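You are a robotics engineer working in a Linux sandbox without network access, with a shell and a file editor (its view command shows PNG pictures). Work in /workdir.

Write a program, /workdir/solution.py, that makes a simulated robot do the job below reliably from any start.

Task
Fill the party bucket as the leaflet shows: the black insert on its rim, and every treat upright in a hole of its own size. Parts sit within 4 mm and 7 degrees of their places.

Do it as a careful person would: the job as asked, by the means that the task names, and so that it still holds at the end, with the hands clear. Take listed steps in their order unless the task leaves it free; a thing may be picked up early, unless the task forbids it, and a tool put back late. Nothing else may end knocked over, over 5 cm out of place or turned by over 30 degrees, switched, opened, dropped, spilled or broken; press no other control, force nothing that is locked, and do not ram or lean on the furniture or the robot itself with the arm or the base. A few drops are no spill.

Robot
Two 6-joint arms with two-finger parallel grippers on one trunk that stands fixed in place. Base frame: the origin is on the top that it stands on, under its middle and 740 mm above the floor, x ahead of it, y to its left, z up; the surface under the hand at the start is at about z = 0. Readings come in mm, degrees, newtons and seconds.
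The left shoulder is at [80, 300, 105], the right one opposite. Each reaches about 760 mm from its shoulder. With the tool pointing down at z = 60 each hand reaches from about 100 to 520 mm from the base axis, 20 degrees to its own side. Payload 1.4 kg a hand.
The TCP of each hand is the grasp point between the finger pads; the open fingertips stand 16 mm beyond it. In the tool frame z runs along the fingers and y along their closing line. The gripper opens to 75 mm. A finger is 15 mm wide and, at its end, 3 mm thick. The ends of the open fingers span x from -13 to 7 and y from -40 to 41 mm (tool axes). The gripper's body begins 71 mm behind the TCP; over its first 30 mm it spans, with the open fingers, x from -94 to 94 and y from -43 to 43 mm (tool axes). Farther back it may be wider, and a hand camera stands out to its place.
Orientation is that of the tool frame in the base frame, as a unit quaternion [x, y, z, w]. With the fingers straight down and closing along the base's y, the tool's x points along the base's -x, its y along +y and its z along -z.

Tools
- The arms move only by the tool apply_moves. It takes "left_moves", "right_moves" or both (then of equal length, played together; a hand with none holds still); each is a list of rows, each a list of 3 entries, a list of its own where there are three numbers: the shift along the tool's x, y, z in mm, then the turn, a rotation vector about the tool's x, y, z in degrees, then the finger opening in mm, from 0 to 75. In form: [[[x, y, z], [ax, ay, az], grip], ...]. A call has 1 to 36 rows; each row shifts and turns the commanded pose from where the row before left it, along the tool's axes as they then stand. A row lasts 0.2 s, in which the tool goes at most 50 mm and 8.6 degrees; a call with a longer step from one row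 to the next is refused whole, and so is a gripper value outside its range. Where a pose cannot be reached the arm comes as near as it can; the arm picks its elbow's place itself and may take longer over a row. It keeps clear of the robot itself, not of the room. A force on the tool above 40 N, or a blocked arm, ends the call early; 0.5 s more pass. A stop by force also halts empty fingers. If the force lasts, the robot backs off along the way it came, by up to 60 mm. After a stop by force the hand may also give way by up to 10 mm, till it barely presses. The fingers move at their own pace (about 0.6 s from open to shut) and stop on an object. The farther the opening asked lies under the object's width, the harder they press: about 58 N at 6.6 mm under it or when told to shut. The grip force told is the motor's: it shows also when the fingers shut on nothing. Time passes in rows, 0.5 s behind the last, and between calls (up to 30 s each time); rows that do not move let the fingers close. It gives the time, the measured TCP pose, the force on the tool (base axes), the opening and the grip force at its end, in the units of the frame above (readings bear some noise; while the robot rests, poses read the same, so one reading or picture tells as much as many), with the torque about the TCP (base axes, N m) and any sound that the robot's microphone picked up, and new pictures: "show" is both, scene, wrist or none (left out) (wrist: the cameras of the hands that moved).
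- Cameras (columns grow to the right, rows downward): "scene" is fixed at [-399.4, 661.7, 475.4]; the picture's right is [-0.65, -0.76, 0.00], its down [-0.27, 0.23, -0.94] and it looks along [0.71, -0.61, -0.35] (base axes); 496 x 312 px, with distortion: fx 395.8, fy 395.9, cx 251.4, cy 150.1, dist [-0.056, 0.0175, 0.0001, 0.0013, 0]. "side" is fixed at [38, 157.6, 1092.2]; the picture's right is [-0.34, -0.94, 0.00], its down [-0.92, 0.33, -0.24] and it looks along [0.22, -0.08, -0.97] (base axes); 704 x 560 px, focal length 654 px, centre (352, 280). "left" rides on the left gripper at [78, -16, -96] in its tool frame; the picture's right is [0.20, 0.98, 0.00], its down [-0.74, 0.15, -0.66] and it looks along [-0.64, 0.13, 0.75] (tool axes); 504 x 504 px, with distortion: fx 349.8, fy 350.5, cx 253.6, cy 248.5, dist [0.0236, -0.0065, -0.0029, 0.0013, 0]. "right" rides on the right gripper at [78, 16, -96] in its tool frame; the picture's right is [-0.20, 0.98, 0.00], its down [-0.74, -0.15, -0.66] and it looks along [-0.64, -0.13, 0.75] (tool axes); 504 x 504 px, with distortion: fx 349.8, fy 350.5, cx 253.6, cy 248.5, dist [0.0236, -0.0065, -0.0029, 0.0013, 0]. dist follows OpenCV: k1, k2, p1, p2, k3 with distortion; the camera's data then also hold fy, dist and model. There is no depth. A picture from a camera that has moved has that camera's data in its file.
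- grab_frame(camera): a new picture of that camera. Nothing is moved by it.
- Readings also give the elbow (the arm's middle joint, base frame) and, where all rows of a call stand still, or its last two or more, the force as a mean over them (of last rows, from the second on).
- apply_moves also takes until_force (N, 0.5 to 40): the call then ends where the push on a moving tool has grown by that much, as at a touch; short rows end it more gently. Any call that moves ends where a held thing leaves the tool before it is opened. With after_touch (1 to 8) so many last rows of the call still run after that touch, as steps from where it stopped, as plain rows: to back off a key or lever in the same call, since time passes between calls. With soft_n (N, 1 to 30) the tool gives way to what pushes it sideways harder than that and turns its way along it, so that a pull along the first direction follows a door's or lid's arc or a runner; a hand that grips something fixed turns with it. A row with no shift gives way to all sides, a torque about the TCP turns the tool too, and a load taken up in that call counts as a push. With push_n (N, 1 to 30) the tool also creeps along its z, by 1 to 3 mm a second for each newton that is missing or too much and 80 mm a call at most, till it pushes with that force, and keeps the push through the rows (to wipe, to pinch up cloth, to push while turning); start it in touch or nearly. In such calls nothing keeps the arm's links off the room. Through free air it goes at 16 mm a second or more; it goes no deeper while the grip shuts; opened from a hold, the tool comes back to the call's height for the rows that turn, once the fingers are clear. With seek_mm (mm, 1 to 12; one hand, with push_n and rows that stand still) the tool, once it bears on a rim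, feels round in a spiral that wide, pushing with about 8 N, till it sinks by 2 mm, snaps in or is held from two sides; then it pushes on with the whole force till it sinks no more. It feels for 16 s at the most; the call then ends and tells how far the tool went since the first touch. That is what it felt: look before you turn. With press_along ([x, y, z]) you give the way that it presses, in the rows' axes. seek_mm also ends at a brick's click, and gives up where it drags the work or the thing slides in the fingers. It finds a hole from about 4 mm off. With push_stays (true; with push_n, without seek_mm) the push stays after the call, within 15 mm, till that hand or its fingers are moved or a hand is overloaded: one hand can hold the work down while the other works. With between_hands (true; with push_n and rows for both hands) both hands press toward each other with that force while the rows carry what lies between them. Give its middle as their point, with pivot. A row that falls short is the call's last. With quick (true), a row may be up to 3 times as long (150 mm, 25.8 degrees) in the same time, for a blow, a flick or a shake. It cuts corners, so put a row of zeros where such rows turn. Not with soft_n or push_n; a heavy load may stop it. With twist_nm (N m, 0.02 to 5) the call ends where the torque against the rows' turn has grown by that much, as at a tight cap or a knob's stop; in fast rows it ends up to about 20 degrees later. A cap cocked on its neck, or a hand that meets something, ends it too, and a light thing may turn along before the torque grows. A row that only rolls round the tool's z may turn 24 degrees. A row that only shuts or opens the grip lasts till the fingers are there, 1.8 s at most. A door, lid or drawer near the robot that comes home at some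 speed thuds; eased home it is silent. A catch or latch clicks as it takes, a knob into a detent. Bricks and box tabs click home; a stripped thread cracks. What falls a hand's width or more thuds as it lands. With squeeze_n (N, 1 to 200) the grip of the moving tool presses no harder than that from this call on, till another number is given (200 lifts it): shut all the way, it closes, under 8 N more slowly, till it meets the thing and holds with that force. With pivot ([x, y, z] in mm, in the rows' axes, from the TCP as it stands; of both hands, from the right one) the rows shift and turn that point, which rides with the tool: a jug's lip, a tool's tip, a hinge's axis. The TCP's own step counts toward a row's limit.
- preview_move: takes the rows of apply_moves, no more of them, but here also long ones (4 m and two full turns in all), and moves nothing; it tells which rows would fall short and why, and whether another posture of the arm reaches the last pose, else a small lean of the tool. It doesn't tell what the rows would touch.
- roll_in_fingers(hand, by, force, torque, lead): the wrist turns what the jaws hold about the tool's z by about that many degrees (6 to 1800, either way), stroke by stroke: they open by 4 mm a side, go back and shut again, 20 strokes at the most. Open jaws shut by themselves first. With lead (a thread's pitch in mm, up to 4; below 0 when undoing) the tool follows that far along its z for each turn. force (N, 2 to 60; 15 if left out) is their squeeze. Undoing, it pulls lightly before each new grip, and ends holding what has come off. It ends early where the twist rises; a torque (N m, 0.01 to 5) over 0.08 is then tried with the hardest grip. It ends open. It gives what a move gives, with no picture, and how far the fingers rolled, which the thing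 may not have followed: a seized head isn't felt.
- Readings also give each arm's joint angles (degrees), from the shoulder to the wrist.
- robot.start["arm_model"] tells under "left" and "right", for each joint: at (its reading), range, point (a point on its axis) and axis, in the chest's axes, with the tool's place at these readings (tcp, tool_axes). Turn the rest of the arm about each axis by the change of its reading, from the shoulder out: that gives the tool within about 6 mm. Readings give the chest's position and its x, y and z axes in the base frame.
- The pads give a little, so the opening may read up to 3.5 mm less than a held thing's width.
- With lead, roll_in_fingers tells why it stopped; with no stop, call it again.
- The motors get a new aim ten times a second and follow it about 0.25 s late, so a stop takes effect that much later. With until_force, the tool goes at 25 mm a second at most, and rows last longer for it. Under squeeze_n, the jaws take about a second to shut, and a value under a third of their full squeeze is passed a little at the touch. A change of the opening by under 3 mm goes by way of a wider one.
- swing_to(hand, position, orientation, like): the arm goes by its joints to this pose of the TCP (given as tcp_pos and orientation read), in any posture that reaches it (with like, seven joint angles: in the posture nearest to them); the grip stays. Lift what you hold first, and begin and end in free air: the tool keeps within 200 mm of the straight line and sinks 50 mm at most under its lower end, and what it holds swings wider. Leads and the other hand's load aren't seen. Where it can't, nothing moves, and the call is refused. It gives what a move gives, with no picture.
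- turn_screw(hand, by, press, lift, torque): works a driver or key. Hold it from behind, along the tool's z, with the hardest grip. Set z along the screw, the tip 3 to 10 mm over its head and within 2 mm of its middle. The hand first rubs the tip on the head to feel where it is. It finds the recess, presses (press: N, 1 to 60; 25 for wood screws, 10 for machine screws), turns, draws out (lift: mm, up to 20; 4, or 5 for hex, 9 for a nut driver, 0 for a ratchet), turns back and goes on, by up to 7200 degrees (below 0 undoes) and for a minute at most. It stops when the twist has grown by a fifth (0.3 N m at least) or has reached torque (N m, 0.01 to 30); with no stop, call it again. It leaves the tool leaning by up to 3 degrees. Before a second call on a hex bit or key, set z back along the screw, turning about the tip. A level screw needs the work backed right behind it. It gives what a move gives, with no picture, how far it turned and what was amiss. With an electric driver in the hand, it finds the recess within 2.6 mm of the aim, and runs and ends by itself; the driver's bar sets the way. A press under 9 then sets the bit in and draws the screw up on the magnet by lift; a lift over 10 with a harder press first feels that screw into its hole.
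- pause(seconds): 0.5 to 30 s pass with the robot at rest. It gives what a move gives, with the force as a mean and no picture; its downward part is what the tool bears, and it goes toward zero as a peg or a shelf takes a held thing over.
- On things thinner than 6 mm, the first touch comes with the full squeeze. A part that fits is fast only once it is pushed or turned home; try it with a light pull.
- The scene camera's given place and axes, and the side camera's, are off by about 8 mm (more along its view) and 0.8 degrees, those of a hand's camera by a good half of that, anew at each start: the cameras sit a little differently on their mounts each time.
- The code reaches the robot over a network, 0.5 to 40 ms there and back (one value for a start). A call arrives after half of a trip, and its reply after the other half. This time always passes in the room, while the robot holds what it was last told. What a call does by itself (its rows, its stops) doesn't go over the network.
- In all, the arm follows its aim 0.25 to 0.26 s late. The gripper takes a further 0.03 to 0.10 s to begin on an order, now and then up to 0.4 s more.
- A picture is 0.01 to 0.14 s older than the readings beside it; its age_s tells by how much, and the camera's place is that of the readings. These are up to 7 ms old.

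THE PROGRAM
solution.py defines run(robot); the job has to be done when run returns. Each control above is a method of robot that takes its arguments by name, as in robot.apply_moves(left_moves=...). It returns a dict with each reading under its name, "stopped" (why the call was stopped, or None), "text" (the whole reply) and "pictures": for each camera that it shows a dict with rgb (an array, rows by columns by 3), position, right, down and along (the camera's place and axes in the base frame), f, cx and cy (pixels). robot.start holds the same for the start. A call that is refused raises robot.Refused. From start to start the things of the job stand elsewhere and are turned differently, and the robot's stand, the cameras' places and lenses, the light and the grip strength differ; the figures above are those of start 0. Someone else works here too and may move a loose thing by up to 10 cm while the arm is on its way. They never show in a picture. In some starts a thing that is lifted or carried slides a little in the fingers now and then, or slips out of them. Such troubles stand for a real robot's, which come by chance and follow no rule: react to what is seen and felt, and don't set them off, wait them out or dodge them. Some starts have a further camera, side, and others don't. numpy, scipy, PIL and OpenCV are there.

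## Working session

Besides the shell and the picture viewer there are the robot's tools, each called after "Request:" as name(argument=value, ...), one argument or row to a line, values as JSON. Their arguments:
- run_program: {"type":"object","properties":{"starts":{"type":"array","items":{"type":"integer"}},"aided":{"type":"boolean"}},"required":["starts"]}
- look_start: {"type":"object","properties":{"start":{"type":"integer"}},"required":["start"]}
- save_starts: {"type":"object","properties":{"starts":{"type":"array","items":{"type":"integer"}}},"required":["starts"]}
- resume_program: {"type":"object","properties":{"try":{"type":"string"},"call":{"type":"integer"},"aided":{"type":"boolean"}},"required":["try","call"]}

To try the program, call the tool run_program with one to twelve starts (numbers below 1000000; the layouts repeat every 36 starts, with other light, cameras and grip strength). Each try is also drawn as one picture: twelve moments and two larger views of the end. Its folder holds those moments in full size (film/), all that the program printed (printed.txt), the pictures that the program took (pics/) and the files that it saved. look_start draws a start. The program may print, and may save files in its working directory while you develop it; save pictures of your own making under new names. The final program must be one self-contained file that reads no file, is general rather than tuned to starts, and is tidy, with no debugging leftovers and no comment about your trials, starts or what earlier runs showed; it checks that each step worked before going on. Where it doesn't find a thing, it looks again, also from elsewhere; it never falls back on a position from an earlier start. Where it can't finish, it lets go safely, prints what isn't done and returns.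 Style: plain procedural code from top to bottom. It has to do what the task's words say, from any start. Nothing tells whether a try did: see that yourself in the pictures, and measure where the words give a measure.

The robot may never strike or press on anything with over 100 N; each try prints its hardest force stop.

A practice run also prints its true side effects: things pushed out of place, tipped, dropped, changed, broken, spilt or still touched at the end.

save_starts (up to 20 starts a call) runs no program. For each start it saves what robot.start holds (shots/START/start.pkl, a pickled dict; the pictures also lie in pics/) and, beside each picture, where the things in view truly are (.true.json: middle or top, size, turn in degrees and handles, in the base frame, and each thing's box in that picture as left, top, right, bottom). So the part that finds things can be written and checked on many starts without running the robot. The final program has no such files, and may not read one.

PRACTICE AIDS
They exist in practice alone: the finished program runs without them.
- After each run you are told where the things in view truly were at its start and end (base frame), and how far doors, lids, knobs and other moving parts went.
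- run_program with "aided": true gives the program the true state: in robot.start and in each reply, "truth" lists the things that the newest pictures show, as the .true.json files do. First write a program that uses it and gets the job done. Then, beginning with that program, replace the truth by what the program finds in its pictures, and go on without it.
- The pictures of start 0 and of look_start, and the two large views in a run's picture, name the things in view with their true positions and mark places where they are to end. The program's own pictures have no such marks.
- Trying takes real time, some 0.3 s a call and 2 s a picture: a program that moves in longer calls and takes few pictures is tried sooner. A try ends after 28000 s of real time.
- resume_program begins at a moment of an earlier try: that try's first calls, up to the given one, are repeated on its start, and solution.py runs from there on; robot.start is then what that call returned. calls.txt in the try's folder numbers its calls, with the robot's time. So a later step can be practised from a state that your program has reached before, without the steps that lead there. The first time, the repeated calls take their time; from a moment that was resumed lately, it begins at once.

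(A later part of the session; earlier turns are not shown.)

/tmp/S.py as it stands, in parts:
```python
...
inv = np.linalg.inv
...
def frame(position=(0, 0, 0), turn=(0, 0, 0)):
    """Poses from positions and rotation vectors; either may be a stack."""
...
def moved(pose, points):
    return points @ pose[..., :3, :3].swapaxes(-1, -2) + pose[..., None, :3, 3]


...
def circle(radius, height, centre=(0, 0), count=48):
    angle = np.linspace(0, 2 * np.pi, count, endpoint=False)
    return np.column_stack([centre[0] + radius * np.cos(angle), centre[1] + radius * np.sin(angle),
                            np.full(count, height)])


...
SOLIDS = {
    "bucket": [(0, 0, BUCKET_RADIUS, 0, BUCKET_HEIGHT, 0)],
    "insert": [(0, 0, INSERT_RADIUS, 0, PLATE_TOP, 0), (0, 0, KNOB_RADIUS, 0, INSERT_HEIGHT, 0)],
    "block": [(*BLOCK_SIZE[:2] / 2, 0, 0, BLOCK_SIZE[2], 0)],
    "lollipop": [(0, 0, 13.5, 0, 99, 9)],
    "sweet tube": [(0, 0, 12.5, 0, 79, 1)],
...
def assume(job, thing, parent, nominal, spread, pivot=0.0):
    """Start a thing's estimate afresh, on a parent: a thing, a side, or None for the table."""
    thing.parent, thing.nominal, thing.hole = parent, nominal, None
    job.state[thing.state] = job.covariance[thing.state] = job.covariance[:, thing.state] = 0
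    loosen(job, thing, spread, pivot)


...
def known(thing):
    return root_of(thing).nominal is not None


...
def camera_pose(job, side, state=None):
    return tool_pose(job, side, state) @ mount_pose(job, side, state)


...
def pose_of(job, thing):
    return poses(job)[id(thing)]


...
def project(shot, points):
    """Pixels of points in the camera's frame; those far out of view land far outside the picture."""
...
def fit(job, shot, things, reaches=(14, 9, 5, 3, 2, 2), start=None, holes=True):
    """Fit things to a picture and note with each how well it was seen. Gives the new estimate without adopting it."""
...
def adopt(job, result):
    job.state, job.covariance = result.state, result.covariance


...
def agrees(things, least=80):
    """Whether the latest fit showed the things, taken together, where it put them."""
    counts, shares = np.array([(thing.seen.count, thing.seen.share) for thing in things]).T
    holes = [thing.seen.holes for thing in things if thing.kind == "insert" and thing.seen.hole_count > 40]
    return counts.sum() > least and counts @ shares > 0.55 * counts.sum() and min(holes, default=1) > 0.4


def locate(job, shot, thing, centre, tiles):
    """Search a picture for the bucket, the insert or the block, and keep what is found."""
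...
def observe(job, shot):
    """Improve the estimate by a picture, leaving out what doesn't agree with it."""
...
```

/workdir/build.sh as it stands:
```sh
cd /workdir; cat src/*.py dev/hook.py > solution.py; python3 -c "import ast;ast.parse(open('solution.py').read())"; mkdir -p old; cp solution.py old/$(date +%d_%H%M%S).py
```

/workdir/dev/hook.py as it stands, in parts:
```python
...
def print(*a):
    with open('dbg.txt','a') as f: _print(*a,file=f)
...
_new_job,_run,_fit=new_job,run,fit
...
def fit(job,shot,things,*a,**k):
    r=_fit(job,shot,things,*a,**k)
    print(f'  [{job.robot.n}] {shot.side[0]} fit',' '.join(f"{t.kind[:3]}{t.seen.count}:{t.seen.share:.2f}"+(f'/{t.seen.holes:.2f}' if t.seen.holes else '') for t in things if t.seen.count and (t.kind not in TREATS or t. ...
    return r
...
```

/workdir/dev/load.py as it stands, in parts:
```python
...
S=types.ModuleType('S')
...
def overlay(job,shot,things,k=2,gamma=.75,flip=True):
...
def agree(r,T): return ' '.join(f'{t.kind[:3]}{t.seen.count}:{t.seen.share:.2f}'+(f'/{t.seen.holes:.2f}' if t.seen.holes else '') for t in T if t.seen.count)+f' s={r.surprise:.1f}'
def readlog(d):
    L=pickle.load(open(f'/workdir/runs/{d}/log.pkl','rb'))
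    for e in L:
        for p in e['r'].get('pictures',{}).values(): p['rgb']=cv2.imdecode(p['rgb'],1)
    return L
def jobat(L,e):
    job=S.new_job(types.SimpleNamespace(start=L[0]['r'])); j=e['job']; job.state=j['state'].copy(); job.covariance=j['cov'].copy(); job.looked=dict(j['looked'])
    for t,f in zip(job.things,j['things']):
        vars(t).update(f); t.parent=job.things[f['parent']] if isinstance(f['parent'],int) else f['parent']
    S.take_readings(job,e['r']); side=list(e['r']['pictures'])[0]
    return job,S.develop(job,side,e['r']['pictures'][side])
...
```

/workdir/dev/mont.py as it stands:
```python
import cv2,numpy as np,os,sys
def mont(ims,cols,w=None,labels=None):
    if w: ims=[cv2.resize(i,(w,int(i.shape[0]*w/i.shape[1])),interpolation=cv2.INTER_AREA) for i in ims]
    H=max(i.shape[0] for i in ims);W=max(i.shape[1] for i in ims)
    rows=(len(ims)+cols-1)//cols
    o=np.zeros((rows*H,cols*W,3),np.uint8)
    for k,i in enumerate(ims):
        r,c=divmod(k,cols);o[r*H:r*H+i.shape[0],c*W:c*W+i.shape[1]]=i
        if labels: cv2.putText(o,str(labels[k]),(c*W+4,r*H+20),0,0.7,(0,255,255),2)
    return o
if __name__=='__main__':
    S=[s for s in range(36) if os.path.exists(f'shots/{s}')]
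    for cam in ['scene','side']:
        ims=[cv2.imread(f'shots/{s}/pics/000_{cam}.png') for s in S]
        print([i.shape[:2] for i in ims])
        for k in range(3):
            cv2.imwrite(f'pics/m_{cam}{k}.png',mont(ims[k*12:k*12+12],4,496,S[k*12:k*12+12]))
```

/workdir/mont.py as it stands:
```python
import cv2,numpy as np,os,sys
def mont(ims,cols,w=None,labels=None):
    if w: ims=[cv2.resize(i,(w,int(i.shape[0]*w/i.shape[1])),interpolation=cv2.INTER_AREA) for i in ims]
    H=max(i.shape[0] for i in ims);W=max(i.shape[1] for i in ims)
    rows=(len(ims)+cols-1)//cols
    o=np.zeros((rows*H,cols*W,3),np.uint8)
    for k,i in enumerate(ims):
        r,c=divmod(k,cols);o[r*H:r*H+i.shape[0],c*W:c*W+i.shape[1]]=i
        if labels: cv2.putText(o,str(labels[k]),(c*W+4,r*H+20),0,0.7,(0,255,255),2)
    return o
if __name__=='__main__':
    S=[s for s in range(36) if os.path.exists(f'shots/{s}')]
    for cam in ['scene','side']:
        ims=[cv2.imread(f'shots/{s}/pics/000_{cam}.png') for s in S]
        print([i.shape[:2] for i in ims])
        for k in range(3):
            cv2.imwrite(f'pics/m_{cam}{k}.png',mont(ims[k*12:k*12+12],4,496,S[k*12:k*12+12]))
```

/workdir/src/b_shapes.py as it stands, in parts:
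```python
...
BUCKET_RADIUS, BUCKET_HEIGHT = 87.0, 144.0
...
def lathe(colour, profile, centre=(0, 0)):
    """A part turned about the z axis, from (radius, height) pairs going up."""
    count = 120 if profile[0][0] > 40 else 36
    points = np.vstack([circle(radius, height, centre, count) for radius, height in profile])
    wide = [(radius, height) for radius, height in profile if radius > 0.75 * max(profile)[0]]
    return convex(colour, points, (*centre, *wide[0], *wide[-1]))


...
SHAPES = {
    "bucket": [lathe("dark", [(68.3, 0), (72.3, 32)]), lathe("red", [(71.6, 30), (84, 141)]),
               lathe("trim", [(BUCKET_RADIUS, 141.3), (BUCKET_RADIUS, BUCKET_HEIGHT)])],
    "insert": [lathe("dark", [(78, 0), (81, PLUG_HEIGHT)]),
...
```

View /tmp/v.png

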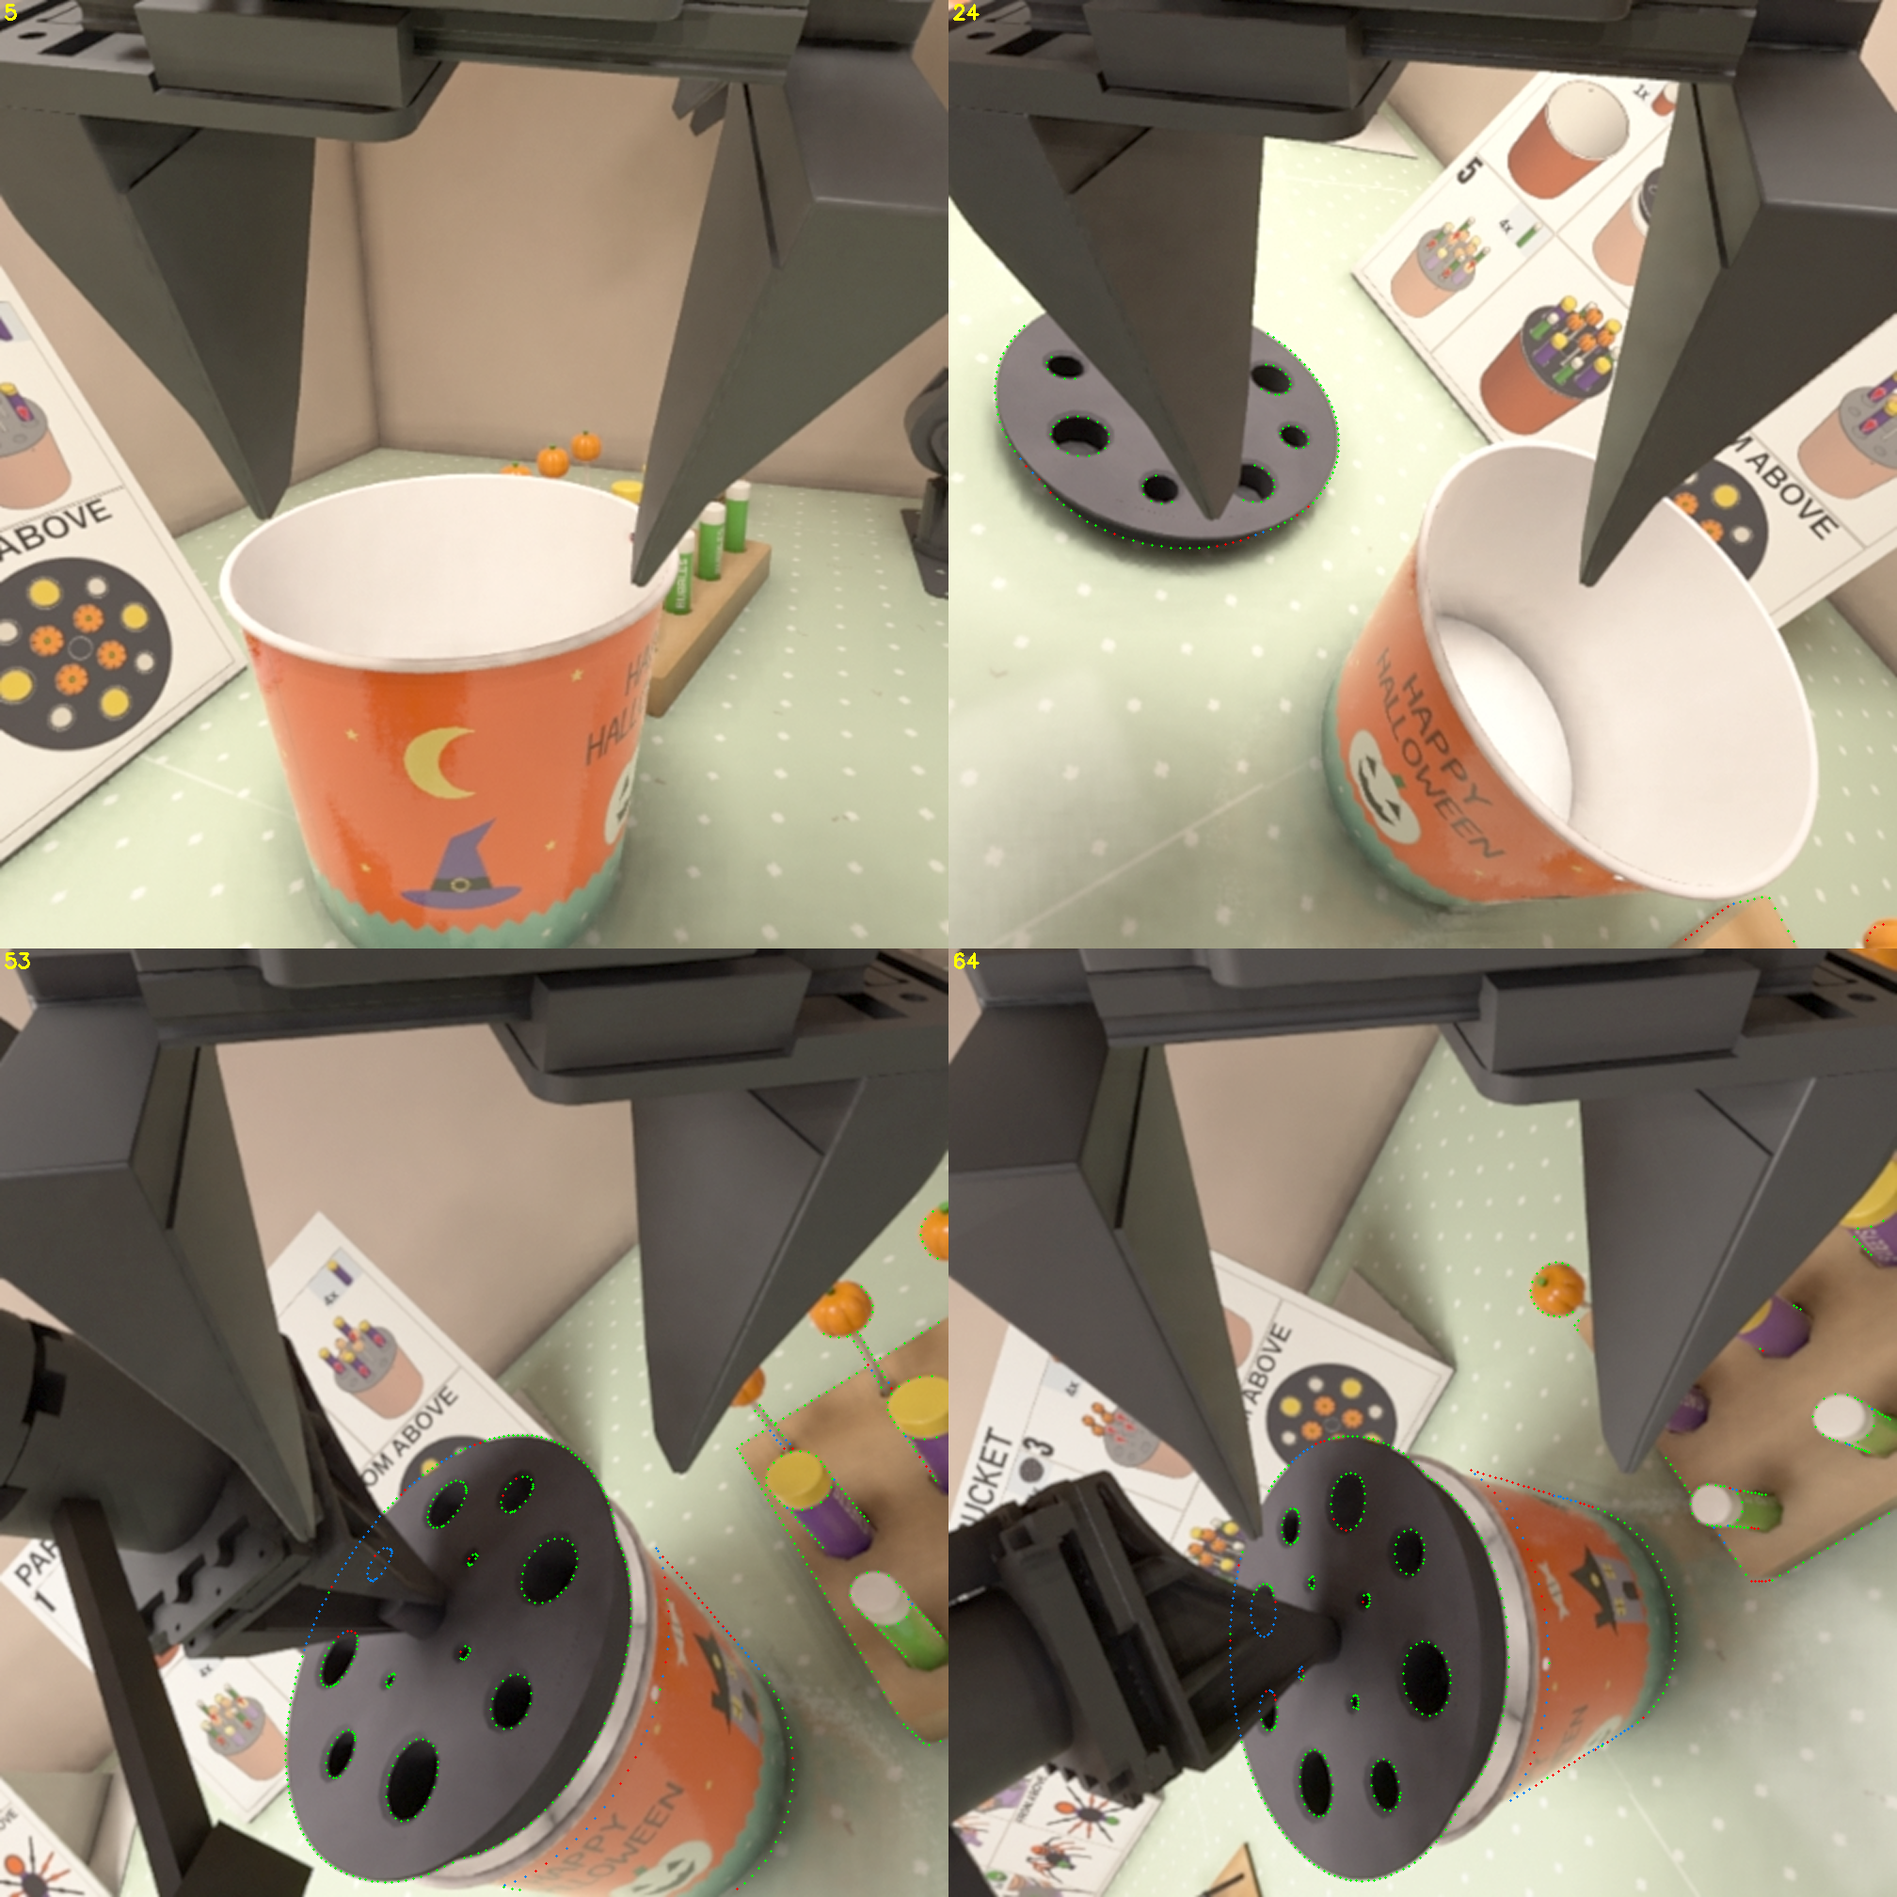

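```bash
cd /workdir/dev; export OMP_NUM_THREADS=1 OPENBLAS_NUM_THREADS=1; cat > geo7.py <<'EOF'
from load import *
ims=[]
for run,n,box in (('014_start0',64,(230,240,400,480)),('012_start0',45,None),('014_start0',53,(250,260,420,500))):
    L=readlog(run); e=[e for e in L if e['n']==n and 'job' in e][0]; job,sh=jobat(L,e)
    T=[t for t in job.things if t is not job.bucket]; S.adopt(job,S.fit(job,sh,T))
    tr={t['name']:np.array(t['centre']) for t in e['r']['truth']}
    ins=S.pose_of(job,job.insert)[:3]@(0,0,24.5,1); P=S.frame(ins+tr['party bucket']-tr['treat insert']-(0,0,72)); print(P[:3,3])
    P=S.inv(S.camera_pose(job,sh.side))@P; k=4
    im=overlay(job,sh,[],k,1)
    for (r,z),c in (((87,142),(255,0,255)),((84,140),(255,255,0)),((68.3,0),(255,0,255)),((72.3,32),(0,255,255))):
        for p in 503-S.project(sh,S.moved(P,S.circle(r,z,count=90))): cv2.circle(im,(int((p[0]+.5)*k),int((p[1]+.5)*k)),1,c,-1)
    c=503-S.project(sh,S.moved(P,np.array([[0,0,50.]])))[0]
    ims.append(cv2.getRectSubPix(im,(660,900),(c[0]*k,c[1]*k)))
cv2.imwrite('/tmp/v.png',mont(ims,3))
EOF
python3 geo7.py
```

```text
[309.86 127.41  -0.63]
[312.67 129.83  -0.66]
[311.52 128.05  -0.35]
```

View /tmp/v.png

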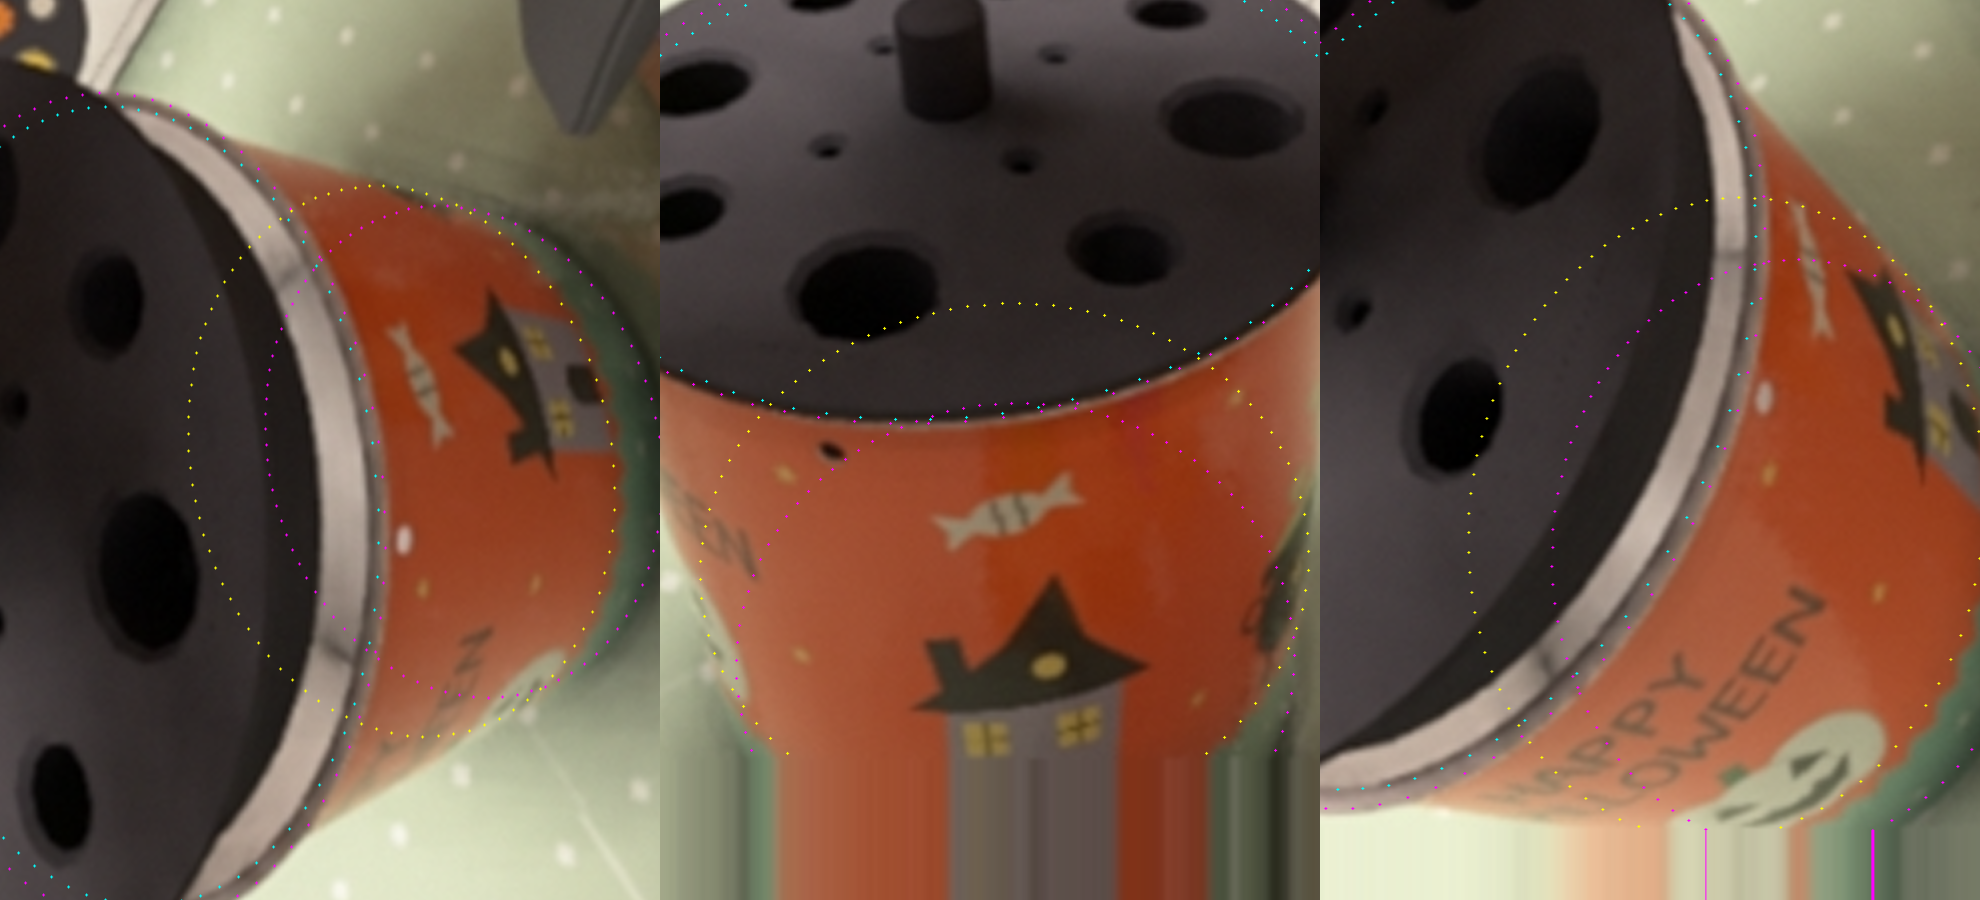

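```bash
cd /workdir; export OMP_NUM_THREADS=1 OPENBLAS_NUM_THREADS=1; python3 - <<'EOF'
p='src/b_shapes.py'; s=open(p).read()
s=s.replace('''[lathe("dark", [(68.3, 0), (72.3, 32)]), lathe("red", [(71.6, 30), (84, 141)]),
               lathe("trim", [(BUCKET_RADIUS, 141.3), (BUCKET_RADIUS, BUCKET_HEIGHT)])],''','''[lathe("trim", [(86, 140.4), (BUCKET_RADIUS, 142), (86, BUCKET_HEIGHT)]), lathe("red", [(71.9, 29), (84, 141)]),
               lathe(None, [(68.3, 0), (71.7, 28.5)])],''')
open(p,'w').write(s)
EOF
cd dev; cat > buck.py <<'EOF'
from load import *
import glob,os
tot=[]
for run in sys.argv[1:]:
    L=readlog(run); tr0={}
    for e in L:
        for t in e['r'].get('truth',[]): tr0[t['name']]=np.array(t['centre'])
        if 'job' not in e: continue
        try: job,sh=jobat(L,e)
        except Exception as x: continue
        if not any(t['name']=='party bucket' for t in e['r'].get('truth',[])): continue
        if S.known(job.bucket) and job.insert.parent is job.bucket: continue
        S.assume(job,job.bucket,None,None,np.zeros(6)); S.observe(job,sh)
        ref=None
        for t,nm,h in ((job.insert,'treat insert',24.5),(job.block,'treat block',13)):
            if S.known(t) and t.seen and t.seen.count>60 and ref is None: ref=S.pose_of(job,t)[:3]@(0,0,h,1)-tr0[nm]
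        ok=S.locate(job,sh,job.bucket,tr0['party bucket']+(30,-20,0),5)
        if not ok:
            S.assume(job,job.bucket,None,S.frame(tr0['party bucket']*(1,1,0)),(10,10,.2,.1,.1,0)); r=S.fit(job,sh,[job.bucket],S.FAR+(2,2)); S.adopt(job,r)
        print(run[:3],e['n'],sh.side[0],ok,f'{job.bucket.seen.count}:{job.bucket.seen.share:.2f}',(S.pose_of(job,job.bucket)[:3,3]-tr0['party bucket']-(0 if ref is None else ref))[:2],'ref' if ref is not None else '')
EOF
python3 buck.py 012_start0 014_start0; python3 buck.py 013_start0 | head -24
```

```text
012 6 r False 78:0.87 [-1.99 -1.53] 
012 10 l False 11:0.55 [-1.5   1.29] ref
012 15 r True 151:0.93 [-0.17  1.48] 
012 20 l False 0:0.00 [-1.01 -1.95] ref
012 23 l False 0:0.00 [-1.52 -2.  ] ref
012 30 l False 0:0.00 [-1.84 -0.27] ref
012 35 r True 119:0.77 [-2.8   0.78] ref
012 38 r True 117:0.80 [-1.97  1.1 ] ref
012 42 r True 113:0.83 [-1.71  0.04] ref
014 5 l True 175:0.92 [ 6.43 -1.91] 
014 8 r False 48:0.92 [-1.51  1.3 ] 
014 11 l False 25:0.76 [0.01 1.27] 
014 14 r False 0:0.00 [3.88 3.89] ref
014 17 l False 34:0.97 [2.14 2.72] ref
014 20 r True 149:0.93 [-5.01 -3.35] ref
014 24 l True 160:0.97 [-2.16  0.27] ref
014 27 l False 0:0.00 [-0.98 -2.92] ref
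014 30 l False 0:0.00 [-1.54 -2.79] ref
014 38 l False 0:0.00 [-2.76 -0.77] ref
014 42 r False 81:0.98 [-1.99 -0.49] ref
014 45 r True 142:0.87 [-2.05 -1.05] ref
014 46 l False 0:0.00 [-0.52  0.8 ] ref
014 50 r True 109:0.94 [-1.83 -0.27] ref
014 53 r True 110:0.95 [-1.8  -0.46] ref
014 58 l False 0:0.00 [-2.1   0.46] ref
014 62 r True 133:0.88 [-1.95 -2.47] ref
014 64 r True 131:0.90 [-2.16 -1.86] ref
014 69 l False 0:0.00 [-0.49  1.6 ] ref
014 73 r True 121:0.85 [-1.28 -2.65] ref
014 75 r True 121:0.87 [-1.29 -2.58] ref
013 6 r False 77:0.94 [-1.96 -1.08] 
013 10 l False 0:0.00 [-5.31 -1.27] ref
013 14 r True 139:0.91 [2.26 2.26] 
013 17 l False 62:0.89 [-1.37  3.85] 
013 20 r False 0:0.00 [ 2.26 -3.56] ref
013 23 l True 176:0.88 [-7.85  2.33] ref
013 26 r False 62:0.97 [-0.1  -3.22] ref
013 29 l False 11:0.82 [1.26 1.04] ref
013 32 r True 150:0.85 [-2.42  0.69] 
013 35 l True 87:0.94 [0.97 2.07] 
013 38 r False 0:0.00 [ 0.77 -0.13] ref
013 42 l True 168:0.83 [-2.7   2.58] ref
013 45 r False 76:0.93 [ 0.15 -2.08] ref
013 48 l False 27:0.96 [0.52 0.86] ref
013 51 r True 153:0.77 [-0.87 -0.11] 
013 54 l False 52:1.00 [0.12 1.65] 
013 57 r False 0:0.00 [1.   0.18] ref
013 60 l True 163:0.77 [-2.47  1.13] ref
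013 63 r False 77:0.90 [ 0.51 -0.82] ref
013 66 l False 37:0.95 [1.02 0.53] ref
013 69 r True 153:0.78 [-1.77 -0.17] 
013 72 l True 88:0.93 [-0.24  2.55] 
013 75 r False 0:0.00 [1.08 0.26] ref
013 79 l True 162:0.90 [-1.26  1.12] ref
```

```bash
cd /workdir; python3 - <<'EOF'
p='dev/hook.py'; s=open(p).read()
s=s.replace("""    r=_fit(job,shot,things,*a,**k)
    print(""","""    r=_fit(job,shot,things,*a,**k)
    if _tb.extract_stack()[-2].name!='locate' or (not a and agrees(things)): print(""")
open(p,'w').write(s)
EOF
sh build.sh
```

```text
(no output)
```

Request:
run_program(
  starts=[0],
  aided=true,
)

```text
start 0: the program ran to its end; ended at 244 s after 177 calls; force stops 0; side effects: party lolly is still touched; picture: runs/015_start0/film.png
truly, at the start (base frame, mm): party bucket middle [310.0, 128.0, 72.0], turned 179.0 degrees; treat insert middle [261.0, 354.0, 25.0], turned -80.0 degrees; sweet tube middle [325.0, -22.0, 45.0], turned 46.0 degrees; sweet tube middle [313.0, -79.0, 45.0], turned 83.0 degrees; sweet tube middle [302.0, -136.0, 45.0], turned 120.0 degrees; sweet tube middle [290.0, -192.0, 45.0], turned 157.0 degrees; bubble tube middle [262.0, -9.0, 43.0], turned -102.0 degrees; bubble tube middle [251.0, -66.0, 43.0], turned -65.0 degrees; bubble tube middle [239.0, -123.0, 43.0], turned -28.0 degrees; bubble tube middle [227.0, -180.0, 43.0], turned 9.0 degrees; pumpkin lollipop middle [387.0, -36.0, 54.0], turned -166.0 degrees; pumpkin lollipop middle [377.0, -93.0, 54.0], turned -129.0 degrees; pumpkin lollipop middle [366.0, -149.0, 54.0], turned -92.0 degrees; pumpkin lollipop middle [355.0, -205.0, 54.0], turned -55.0 degrees; ball of twine middle [271.0, -342.0, 36.0], turned -78.0 degrees; leaflet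 middle [581.0, 288.0, 133.0], turned -86.0 degrees
truly, at the end (base frame, mm): party bucket middle [310.0, 132.0, 72.0], turned 177.0 degrees; treat insert middle [310.0, 133.0, 144.0], turned -134.0 degrees; sweet tube middle [325.0, -22.0, 45.0], turned 46.0 degrees; sweet tube middle [313.0, -79.0, 45.0], turned 83.0 degrees; sweet tube middle [302.0, -136.0, 45.0], turned 120.0 degrees; sweet tube middle [290.0, -192.0, 45.0], turned 157.0 degrees; bubble tube middle [262.0, -9.0, 43.0], turned -102.0 degrees; bubble tube middle [251.0, -66.0, 43.0], turned -65.0 degrees; bubble tube middle [239.0, -123.0, 43.0], turned -28.0 degrees; bubble tube middle [227.0, -180.0, 43.0], turned 9.0 degrees; pumpkin lollipop middle [337.0, 132.0, 173.0], turned -167.0 degrees; pumpkin lollipop middle [311.0, 163.0, 173.0], turned -108.0 degrees; pumpkin lollipop middle [366.0, -149.0, 54.0], turned -92.0 degrees; pumpkin lollipop middle [304.0, -298.0, 338.0], turned -74.0 degrees; ball of twine middle [271.0, -342.0, 36.0], turned -78.0 degrees; leaflet middle [581.0, 288.0, 133.0], turned -86.0 degrees
```

```bash
cd /workdir; cut -c1-200 runs/015_start0/dbg.txt
```

```text
  [0] l fit fin141:0.89 s=1.6
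  [1] r fit fin140:0.99 s=1.7
[2] t=3 search
  [5] l fit buc175:0.93 s=0.9
  [8] r fit buc39:0.69 s=0.7
  [8] r fit blo153:0.74 s=3.4
  [11] l fit buc38:1.00 s=1.0
  [11] l fit ins292:0.93/1.00 s=1.2
[11] t=32 take left insert (array([266.46, 352.39,  46.77]), 'lean', 25, array([ 14., -25., 143.,  37.,   1.,   3.]))
  [15] l fit ins352:1.00/0.99 s=2.0
  [18] l fit ins435:1.00/1.00 s=2.1
[24] t=50 put_insert left
  [25] l fit ins472:0.82/0.96 s=0.1
  [30] r fit buc142:0.92 ins308:0.74/0.85 blo39:1.00 s=3.8
above [ 0.04  0.29 32.35] [ -0.06   0.31 -37.78]
  [34] r fit buc141:0.90 ins307:0.67/0.83 blo40:0.97 s=2.6
above [ 0.24 -0.48 28.26] [  0.04   0.16 -37.7 ]
in [ 0.4   0.1  18.02] [  0.12  -0.39 -37.31]
  [43] r fit buc116:0.92 ins298:0.66/0.79 blo40:0.97 s=2.3
down [-0.11  0.64  2.24] [  0.21   0.02 -36.25]
  [46] r fit buc94:0.95 ins294:0.77/0.93 blo40:0.97 s=1.0
  [47] l fit ins441:0.87/1.00 blo24:1.00 s=5.2
seated [-0.61  0.79 -0.03 -0.04  0.25 -0.07] namespace(count=441, share=np.float64(0.8653846153846154), hole_count=285, holes=np.float64(1.0))
[47] t=78 take left lollipop1 (array([374.35, -90.07,  93.5 ]), 'lean', 35, array([-51.,  29.,  79.,  37.,   1.,   2.]))
  [51] l fit blo104:0.97 s=5.3
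  [53] l fit blo106:0.97 s=6.2
[61] t=99 put_treat left insert 1 240.0
  [63] l fit ins259:0.80/0.98 blo27:1.00 lol120:0.77 s=6.5
  [65] l fit ins291:0.78/1.00 blo11:1.00 lol126:0.87 s=3.0
  [69] l fit ins330:0.80/0.97 blo10:1.00 lol123:0.80 s=4.4
above [-0.18  0.54 25.35]
in [-0.81 -0.98 15.18]
  [74] l fit ins416:0.86/0.97 lol101:0.84 s=1.0
  [74] l fit ins416:0.86/0.97 lol101:0.84 s=0.9
down [ 0.08 -0.89  6.38]
  [77] l fit ins247:0.79/1.00 blo13:1.00 s=3.9
seated [ 0.6  -0.11  0.39 -0.54  1.91  0.  ] namespace(count=101, share=np.float64(0.9504950495049505), hole_count=0, holes=np.float64(0.0))
[77] t=118 take left lollipop0 (array([385.99, -34.04,  93.21]), 'lean', 30, array([-47.,  27.,  81.,  44.,  10.,  18.]))
  [79] l fit buc35:0.89 ins78:0.78/1.00 blo105:1.00 s=3.4
  [81] l fit blo96:0.98 s=5.1
[88] t=134 put_treat left insert 0 330.0
  [91] l fit ins270:0.90/0.99 blo31:1.00 lol116:0.90 s=3.5
  [95] l fit ins186:0.94/0.96 blo24:1.00 lol116:0.75 s=1.6
  [97] l fit ins227:0.95/0.99 blo21:1.00 lol116:0.75 s=2.2
above [-0.06  0.1  25.44]
in [ 0.31  0.05 16.05]
  [102] l fit ins293:0.90/0.96 blo16:0.94 swe9:0.33 lol96:0.72 s=2.2
down [0.25 0.23 6.48]
  [105] l fit ins159:0.91/0.89 lol66:0.44 blo23:1.00 s=2.4
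seated [ 0.17  0.63 -0.32  1.3  -1.92  0.  ] namespace(count=93, share=np.float64(0.7849462365591398), hole_count=0, holes=np.float64(0.0))
[105] t=154 take right lollipop3 (array([ 349.67, -207.91,   93.35]), 'lean', 40, array([ 17., -18., 133.,  25.,   0.,   1.]))
  [109] r fit blo66:0.98 s=2.2
  [111] r fit blo104:1.00 s=4.1
[118] t=172 put_treat right insert 3 142.5
  [121] r fit ins257:0.75/0.97 lol127:0.85 s=4.5
  [123] r fit ins279:0.72/0.99 lol127:0.61 s=4.5
  [125] r fit ins313:0.70/0.96 lol127:0.53 s=2.3
  [125] r fit ins313:0.70/0.96 s=2.2
  [125] r fit lol126:0.39 s=1.5
  [125] r fit lol125:0.44 s=1.1
  [125] r fit lol130:0.56 s=0.5
  [125] r fit lol107:0.43 s=1.6
  [125] r fit lol126:0.59 s=0.7
  [125] r fit lol105:0.48 s=1.3
  [125] r fit lol130:0.59 s=1.5
  [125] r fit lol91:0.37 s=1.7
  [125] r fit lol137:0.34 s=1.9
above [ 0.3  -0.   24.95]
in [-0.8  -0.16 19.58]
the lollipop didn't enter its hole
[130] t=188 put_treat right insert 2 240.0
  [132] r fit lol129:0.76 s=2.5
  [134] r fit ins162:0.88/0.82 lol131:0.58 s=3.2
  [137] r fit ins183:0.88/0.70 lol130:0.73 s=2.9
above [ 0.89  0.97 24.59]
in [ 0.09 -0.54 17.39]
  [146] r fit ins240:0.95/0.69 lol94:0.38 lol129:0.54 s=3.8
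  [146] r fit ins240:0.95/0.69 lol94:0.38 s=3.7
  [146] r fit lol129:0.53 s=1.5
  [146] r fit lol122:0.54 s=1.7
  [146] r fit lol129:0.54 s=2.2
  [146] r fit lol121:0.55 s=1.3
  [146] r fit lol136:0.15 s=2.1
  [146] r fit lol124:0.77 s=1.2
  [146] r fit lol142:0.40 s=2.6
  [146] r fit lol115:0.80 s=1.8
  [146] r fit lol159:0.33 s=2.4
down [-25.93 -34.81  28.48]
the lollipop isn't in its hole
[147] t=207 put_treat right insert 3 142.5
  [151] r fit ins297:0.80/0.97 lol61:0.43 lol116:0.82 s=8.5
  [153] r fit ins323:0.71/0.99 lol116:0.81 s=3.1
  [156] r fit ins349:0.82/0.97 lol116:0.72 s=2.3
above [ 0.34  0.24 25.67]
in [-1.26  1.02 20.69]
the lollipop didn't enter its hole
[162] t=225 put_treat right insert 3 142.5
  [164] r fit ins294:0.80/0.93 lol117:0.83 s=5.9
  [166] r fit ins319:0.79/0.99 lol84:0.46 lol117:0.78 s=5.4
  [171] r fit ins352:0.72/0.93 lol117:0.72 s=4.3
above [-0.38 -0.47 25.75]
in [ 1.41  0.42 20.67]
the lollipop didn't enter its hole
calls 177 t 244.2 real 229 cpu 44
```

```bash
cd /workdir/dev; export OMP_NUM_THREADS=1 OPENBLAS_NUM_THREADS=1; cat > crop.py <<'EOF'
# crop.py run n:k ... : zoomed crops round thing k (raw above, overlay below); env K zoom, R half size, H height in the thing
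from load import *
import os
L=readlog(sys.argv[1]); ims=[]; lab=[]; K=int(os.environ.get('K',3)); R=int(os.environ.get('R',80))
for a in sys.argv[2:]:
    n,k=map(int,a.split(':')); e=[e for e in L if e['n']==n and 'job' in e][0]; job,sh=jobat(L,e)
    T=[t for t in job.things if S.known(t)]; r=S.fit(job,sh,T); S.adopt(job,r); t=job.things[k]; print(n,agree(r,[t]))
    u=S.project(sh,S.moved(S.inv(S.camera_pose(job,sh.side))@S.pose_of(job,t),np.array([[0,0,S.SOLIDS[t.kind][0][4]*float(os.environ.get('H',.65))]])))[0]
    for TT in ([],T):
        im=overlay(job,sh,TT,K,flip=False); im=cv2.getRectSubPix(im,(2*R*K,2*R*K),(u[0]*K,u[1]*K)); ims.append(cv2.rotate(im,cv2.ROTATE_180)); lab.append(n)
ims=ims[::2]+ims[1::2]; lab=lab[::2]+lab[1::2]
cv2.imwrite('/tmp/v.png',mont(ims,len(ims)//2,None,lab))
EOF
K=2 R=125 H=.6 python3 crop.py 015_start0 69:4 125:6 137:6 171:6; python3 - <<'EOF'
from load import *
L=readlog('015_start0')
for e in L[116:130]+L[168:176]: print(e['n'],e['by'][-4:-1],e['r']['right_finger_gap'],e['r']['right_wrist_force'],[(t['centre'],t['tilt']) for t in e['r'].get('truth',[]) if 'lolli' in t['name'] or 'insert' in t['name']])
EOF
```

```text
69 lol123:0.80 s=4.6
125 lol127:0.54 s=2.2
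137 lol130:0.71 s=2.6
171 lol117:0.72 s=4.6
116 ['g', 'take', 'set_grip'] 25.8 [0.0, -0.4, 1.9] [([309.0, 128.0, 144.0], 0), ([336.0, 129.0, 173.0], 2), ([308.0, 158.0, 173.0], 2), ([366.0, -149.0, 54.0], 2), ([354.0, -204.0, 54.0], 2)]
117 ['take', 'rise', 'go'] 25.8 [-0.5, -0.4, -0.4] [([309.0, 128.0, 144.0], 0), ([336.0, 129.0, 173.0], 2), ([308.0, 158.0, 173.0], 2), ([366.0, -149.0, 54.0], 2), ([354.0, -204.0, 79.0], 3)]
118 ['take', 'rise', 'go'] 25.8 [0.0, -0.7, -2.3] [([309.0, 128.0, 144.0], 0), ([336.0, 129.0, 173.0], 2), ([308.0, 158.0, 173.0], 2), ([366.0, -149.0, 54.0], 2), ([353.0, -204.0, 140.0], 2)]
119 ['put_treat', 'travel', 'go'] 25.8 [-1.2, -3.1, -3.4] [([309.0, 128.0, 144.0], 0), ([336.0, 129.0, 173.0], 2), ([308.0, 158.0, 173.0], 2), ([366.0, -149.0, 54.0], 2), ([303.0, -7.0, 279.0], 7)]
120 ['put_treat', 'travel', 'go'] 25.8 [0.3, 0.5, 0.9] [([309.0, 128.0, 144.0], 0), ([336.0, 129.0, 173.0], 2), ([308.0, 158.0, 173.0], 2), ([366.0, -149.0, 54.0], 2), ([265.0, 52.0, 253.0], 1)]
121 ['put_treat', 'look', 'take_shot'] 25.8 [0.0, -0.5, -0.9] [([309.0, 128.0, 144.0], 0), ([336.0, 129.0, 173.0], 2), ([308.0, 158.0, 173.0], 2), ([366.0, -149.0, 54.0], 2), ([265.0, 52.0, 253.0], 1)]
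122 ['put_treat', 'travel', 'go'] 25.8 [-1.5, -1.1, -1.7] [([309.0, 128.0, 144.0], 0), ([336.0, 129.0, 173.0], 2), ([308.0, 158.0, 173.0], 2), ([366.0, -149.0, 54.0], 2), ([310.0, 98.0, 211.0], 3)]
123 ['put_treat', 'look', 'take_shot'] 25.8 [-0.8, -1.1, 0.0] [([309.0, 128.0, 144.0], 0), ([336.0, 129.0, 173.0], 2), ([308.0, 158.0, 173.0], 2), ([366.0, -149.0, 54.0], 2), ([310.0, 99.0, 210.0], 3)]
124 ['put_treat', 'settle', 'go'] 25.8 [-0.4, 0.0, 0.1] [([309.0, 128.0, 144.0], 0), ([336.0, 129.0, 173.0], 2), ([308.0, 158.0, 173.0], 2), ([366.0, -149.0, 54.0], 2), ([312.0, 101.0, 201.0], 3)]
125 ['put_treat', 'look', 'take_shot'] 25.8 [0.1, -0.7, 1.1] [([309.0, 128.0, 144.0], 0), ([336.0, 129.0, 173.0], 2), ([308.0, 158.0, 173.0], 2), ([366.0, -149.0, 54.0], 2), ([312.0, 101.0, 201.0], 3)]
126 ['put_treat', 'settle', 'go'] 25.8 [1.5, 3.9, 2.1] [([309.0, 128.0, 144.0], 0), ([336.0, 129.0, 173.0], 2), ([308.0, 158.0, 173.0], 2), ([366.0, -149.0, 54.0], 2), ([322.0, 108.0, 198.0], 23)]
127 ['put_treat', 'settle', 'go'] 25.8 [-0.1, 0.6, -1.0] [([309.0, 128.0, 144.0], 0), ([336.0, 129.0, 173.0], 2), ([308.0, 158.0, 173.0], 2), ([366.0, -149.0, 54.0], 2), ([319.0, 106.0, 200.0], 23)]
128 ['put_treat', 'settle', 'go'] 25.8 [0.0, -0.3, -0.6] [([309.0, 128.0, 144.0], 0), ([336.0, 129.0, 173.0], 2), ([308.0, 158.0, 173.0], 2), ([366.0, -149.0, 54.0], 2), ([319.0, 106.0, 201.0], 23)]
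129 ['g', 'put_treat', 'go'] 25.8 [1.3, 1.8, 2.6] [([309.0, 128.0, 144.0], 0), ([336.0, 129.0, 173.0], 2), ([308.0, 158.0, 173.0], 2), ([366.0, -149.0, 54.0], 2), ([319.0, 107.0, 196.0], 23)]
168 ['put_treat', 'settle', 'go'] 25.8 [-1.7, -1.3, -2.7] [([310.0, 133.0, 144.0], 0), ([337.0, 132.0, 173.0], 3), ([311.0, 163.0, 173.0], 3), ([366.0, -149.0, 54.0], 2), ([306.0, 97.0, 202.0], 6)]
169 ['put_treat', 'settle', 'go'] 25.8 [-2.6, -4.1, -3.3] [([310.0, 133.0, 144.0], 0), ([337.0, 132.0, 173.0], 3), ([311.0, 163.0, 173.0], 3), ([366.0, -149.0, 54.0], 2), ([305.0, 99.0, 207.0], 6)]
170 ['put_treat', 'settle', 'go'] 25.8 [1.3, 1.1, 2.4] [([310.0, 133.0, 144.0], 0), ([337.0, 132.0, 173.0], 3), ([311.0, 163.0, 173.0], 3), ([366.0, -149.0, 54.0], 2), ([305.0, 98.0, 203.0], 6)]
171 ['put_treat', 'look', 'take_shot'] 25.8 [-0.8, 0.7, 0.9] [([310.0, 133.0, 144.0], 0), ([337.0, 132.0, 173.0], 3), ([311.0, 163.0, 173.0], 3), ([366.0, -149.0, 54.0], 2), ([305.0, 98.0, 203.0], 6)]
172 ['put_treat', 'settle', 'go'] 25.8 [2.0, 1.1, 1.2] [([310.0, 133.0, 144.0], 0), ([337.0, 132.0, 173.0], 3), ([311.0, 163.0, 173.0], 3), ([366.0, -149.0, 54.0], 2), ([305.0, 98.0, 196.0], 7)]
173 ['put_treat', 'settle', 'go'] 25.8 [0.2, 0.3, 0.6] [([310.0, 133.0, 144.0], 0), ([337.0, 132.0, 173.0], 3), ([311.0, 163.0, 173.0], 3), ([366.0, -149.0, 54.0], 2), ([306.0, 98.0, 201.0], 6)]
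174 ['put_treat', 'settle', 'go'] 25.8 [0.2, 1.6, 1.1] [([310.0, 133.0, 144.0], 0), ([337.0, 132.0, 173.0], 3), ([311.0, 163.0, 173.0], 3), ([366.0, -149.0, 54.0], 2), ([304.0, 99.0, 200.0], 6)]
175 ['g', 'put_treat', 'go'] 25.8 [1.3, 1.7, 3.0] [([310.0, 133.0, 144.0], 0), ([337.0, 132.0, 173.0], 3), ([311.0, 163.0, 173.0], 3), ([366.0, -149.0, 54.0], 2), ([305.0, 97.0, 195.0], 6)]
```

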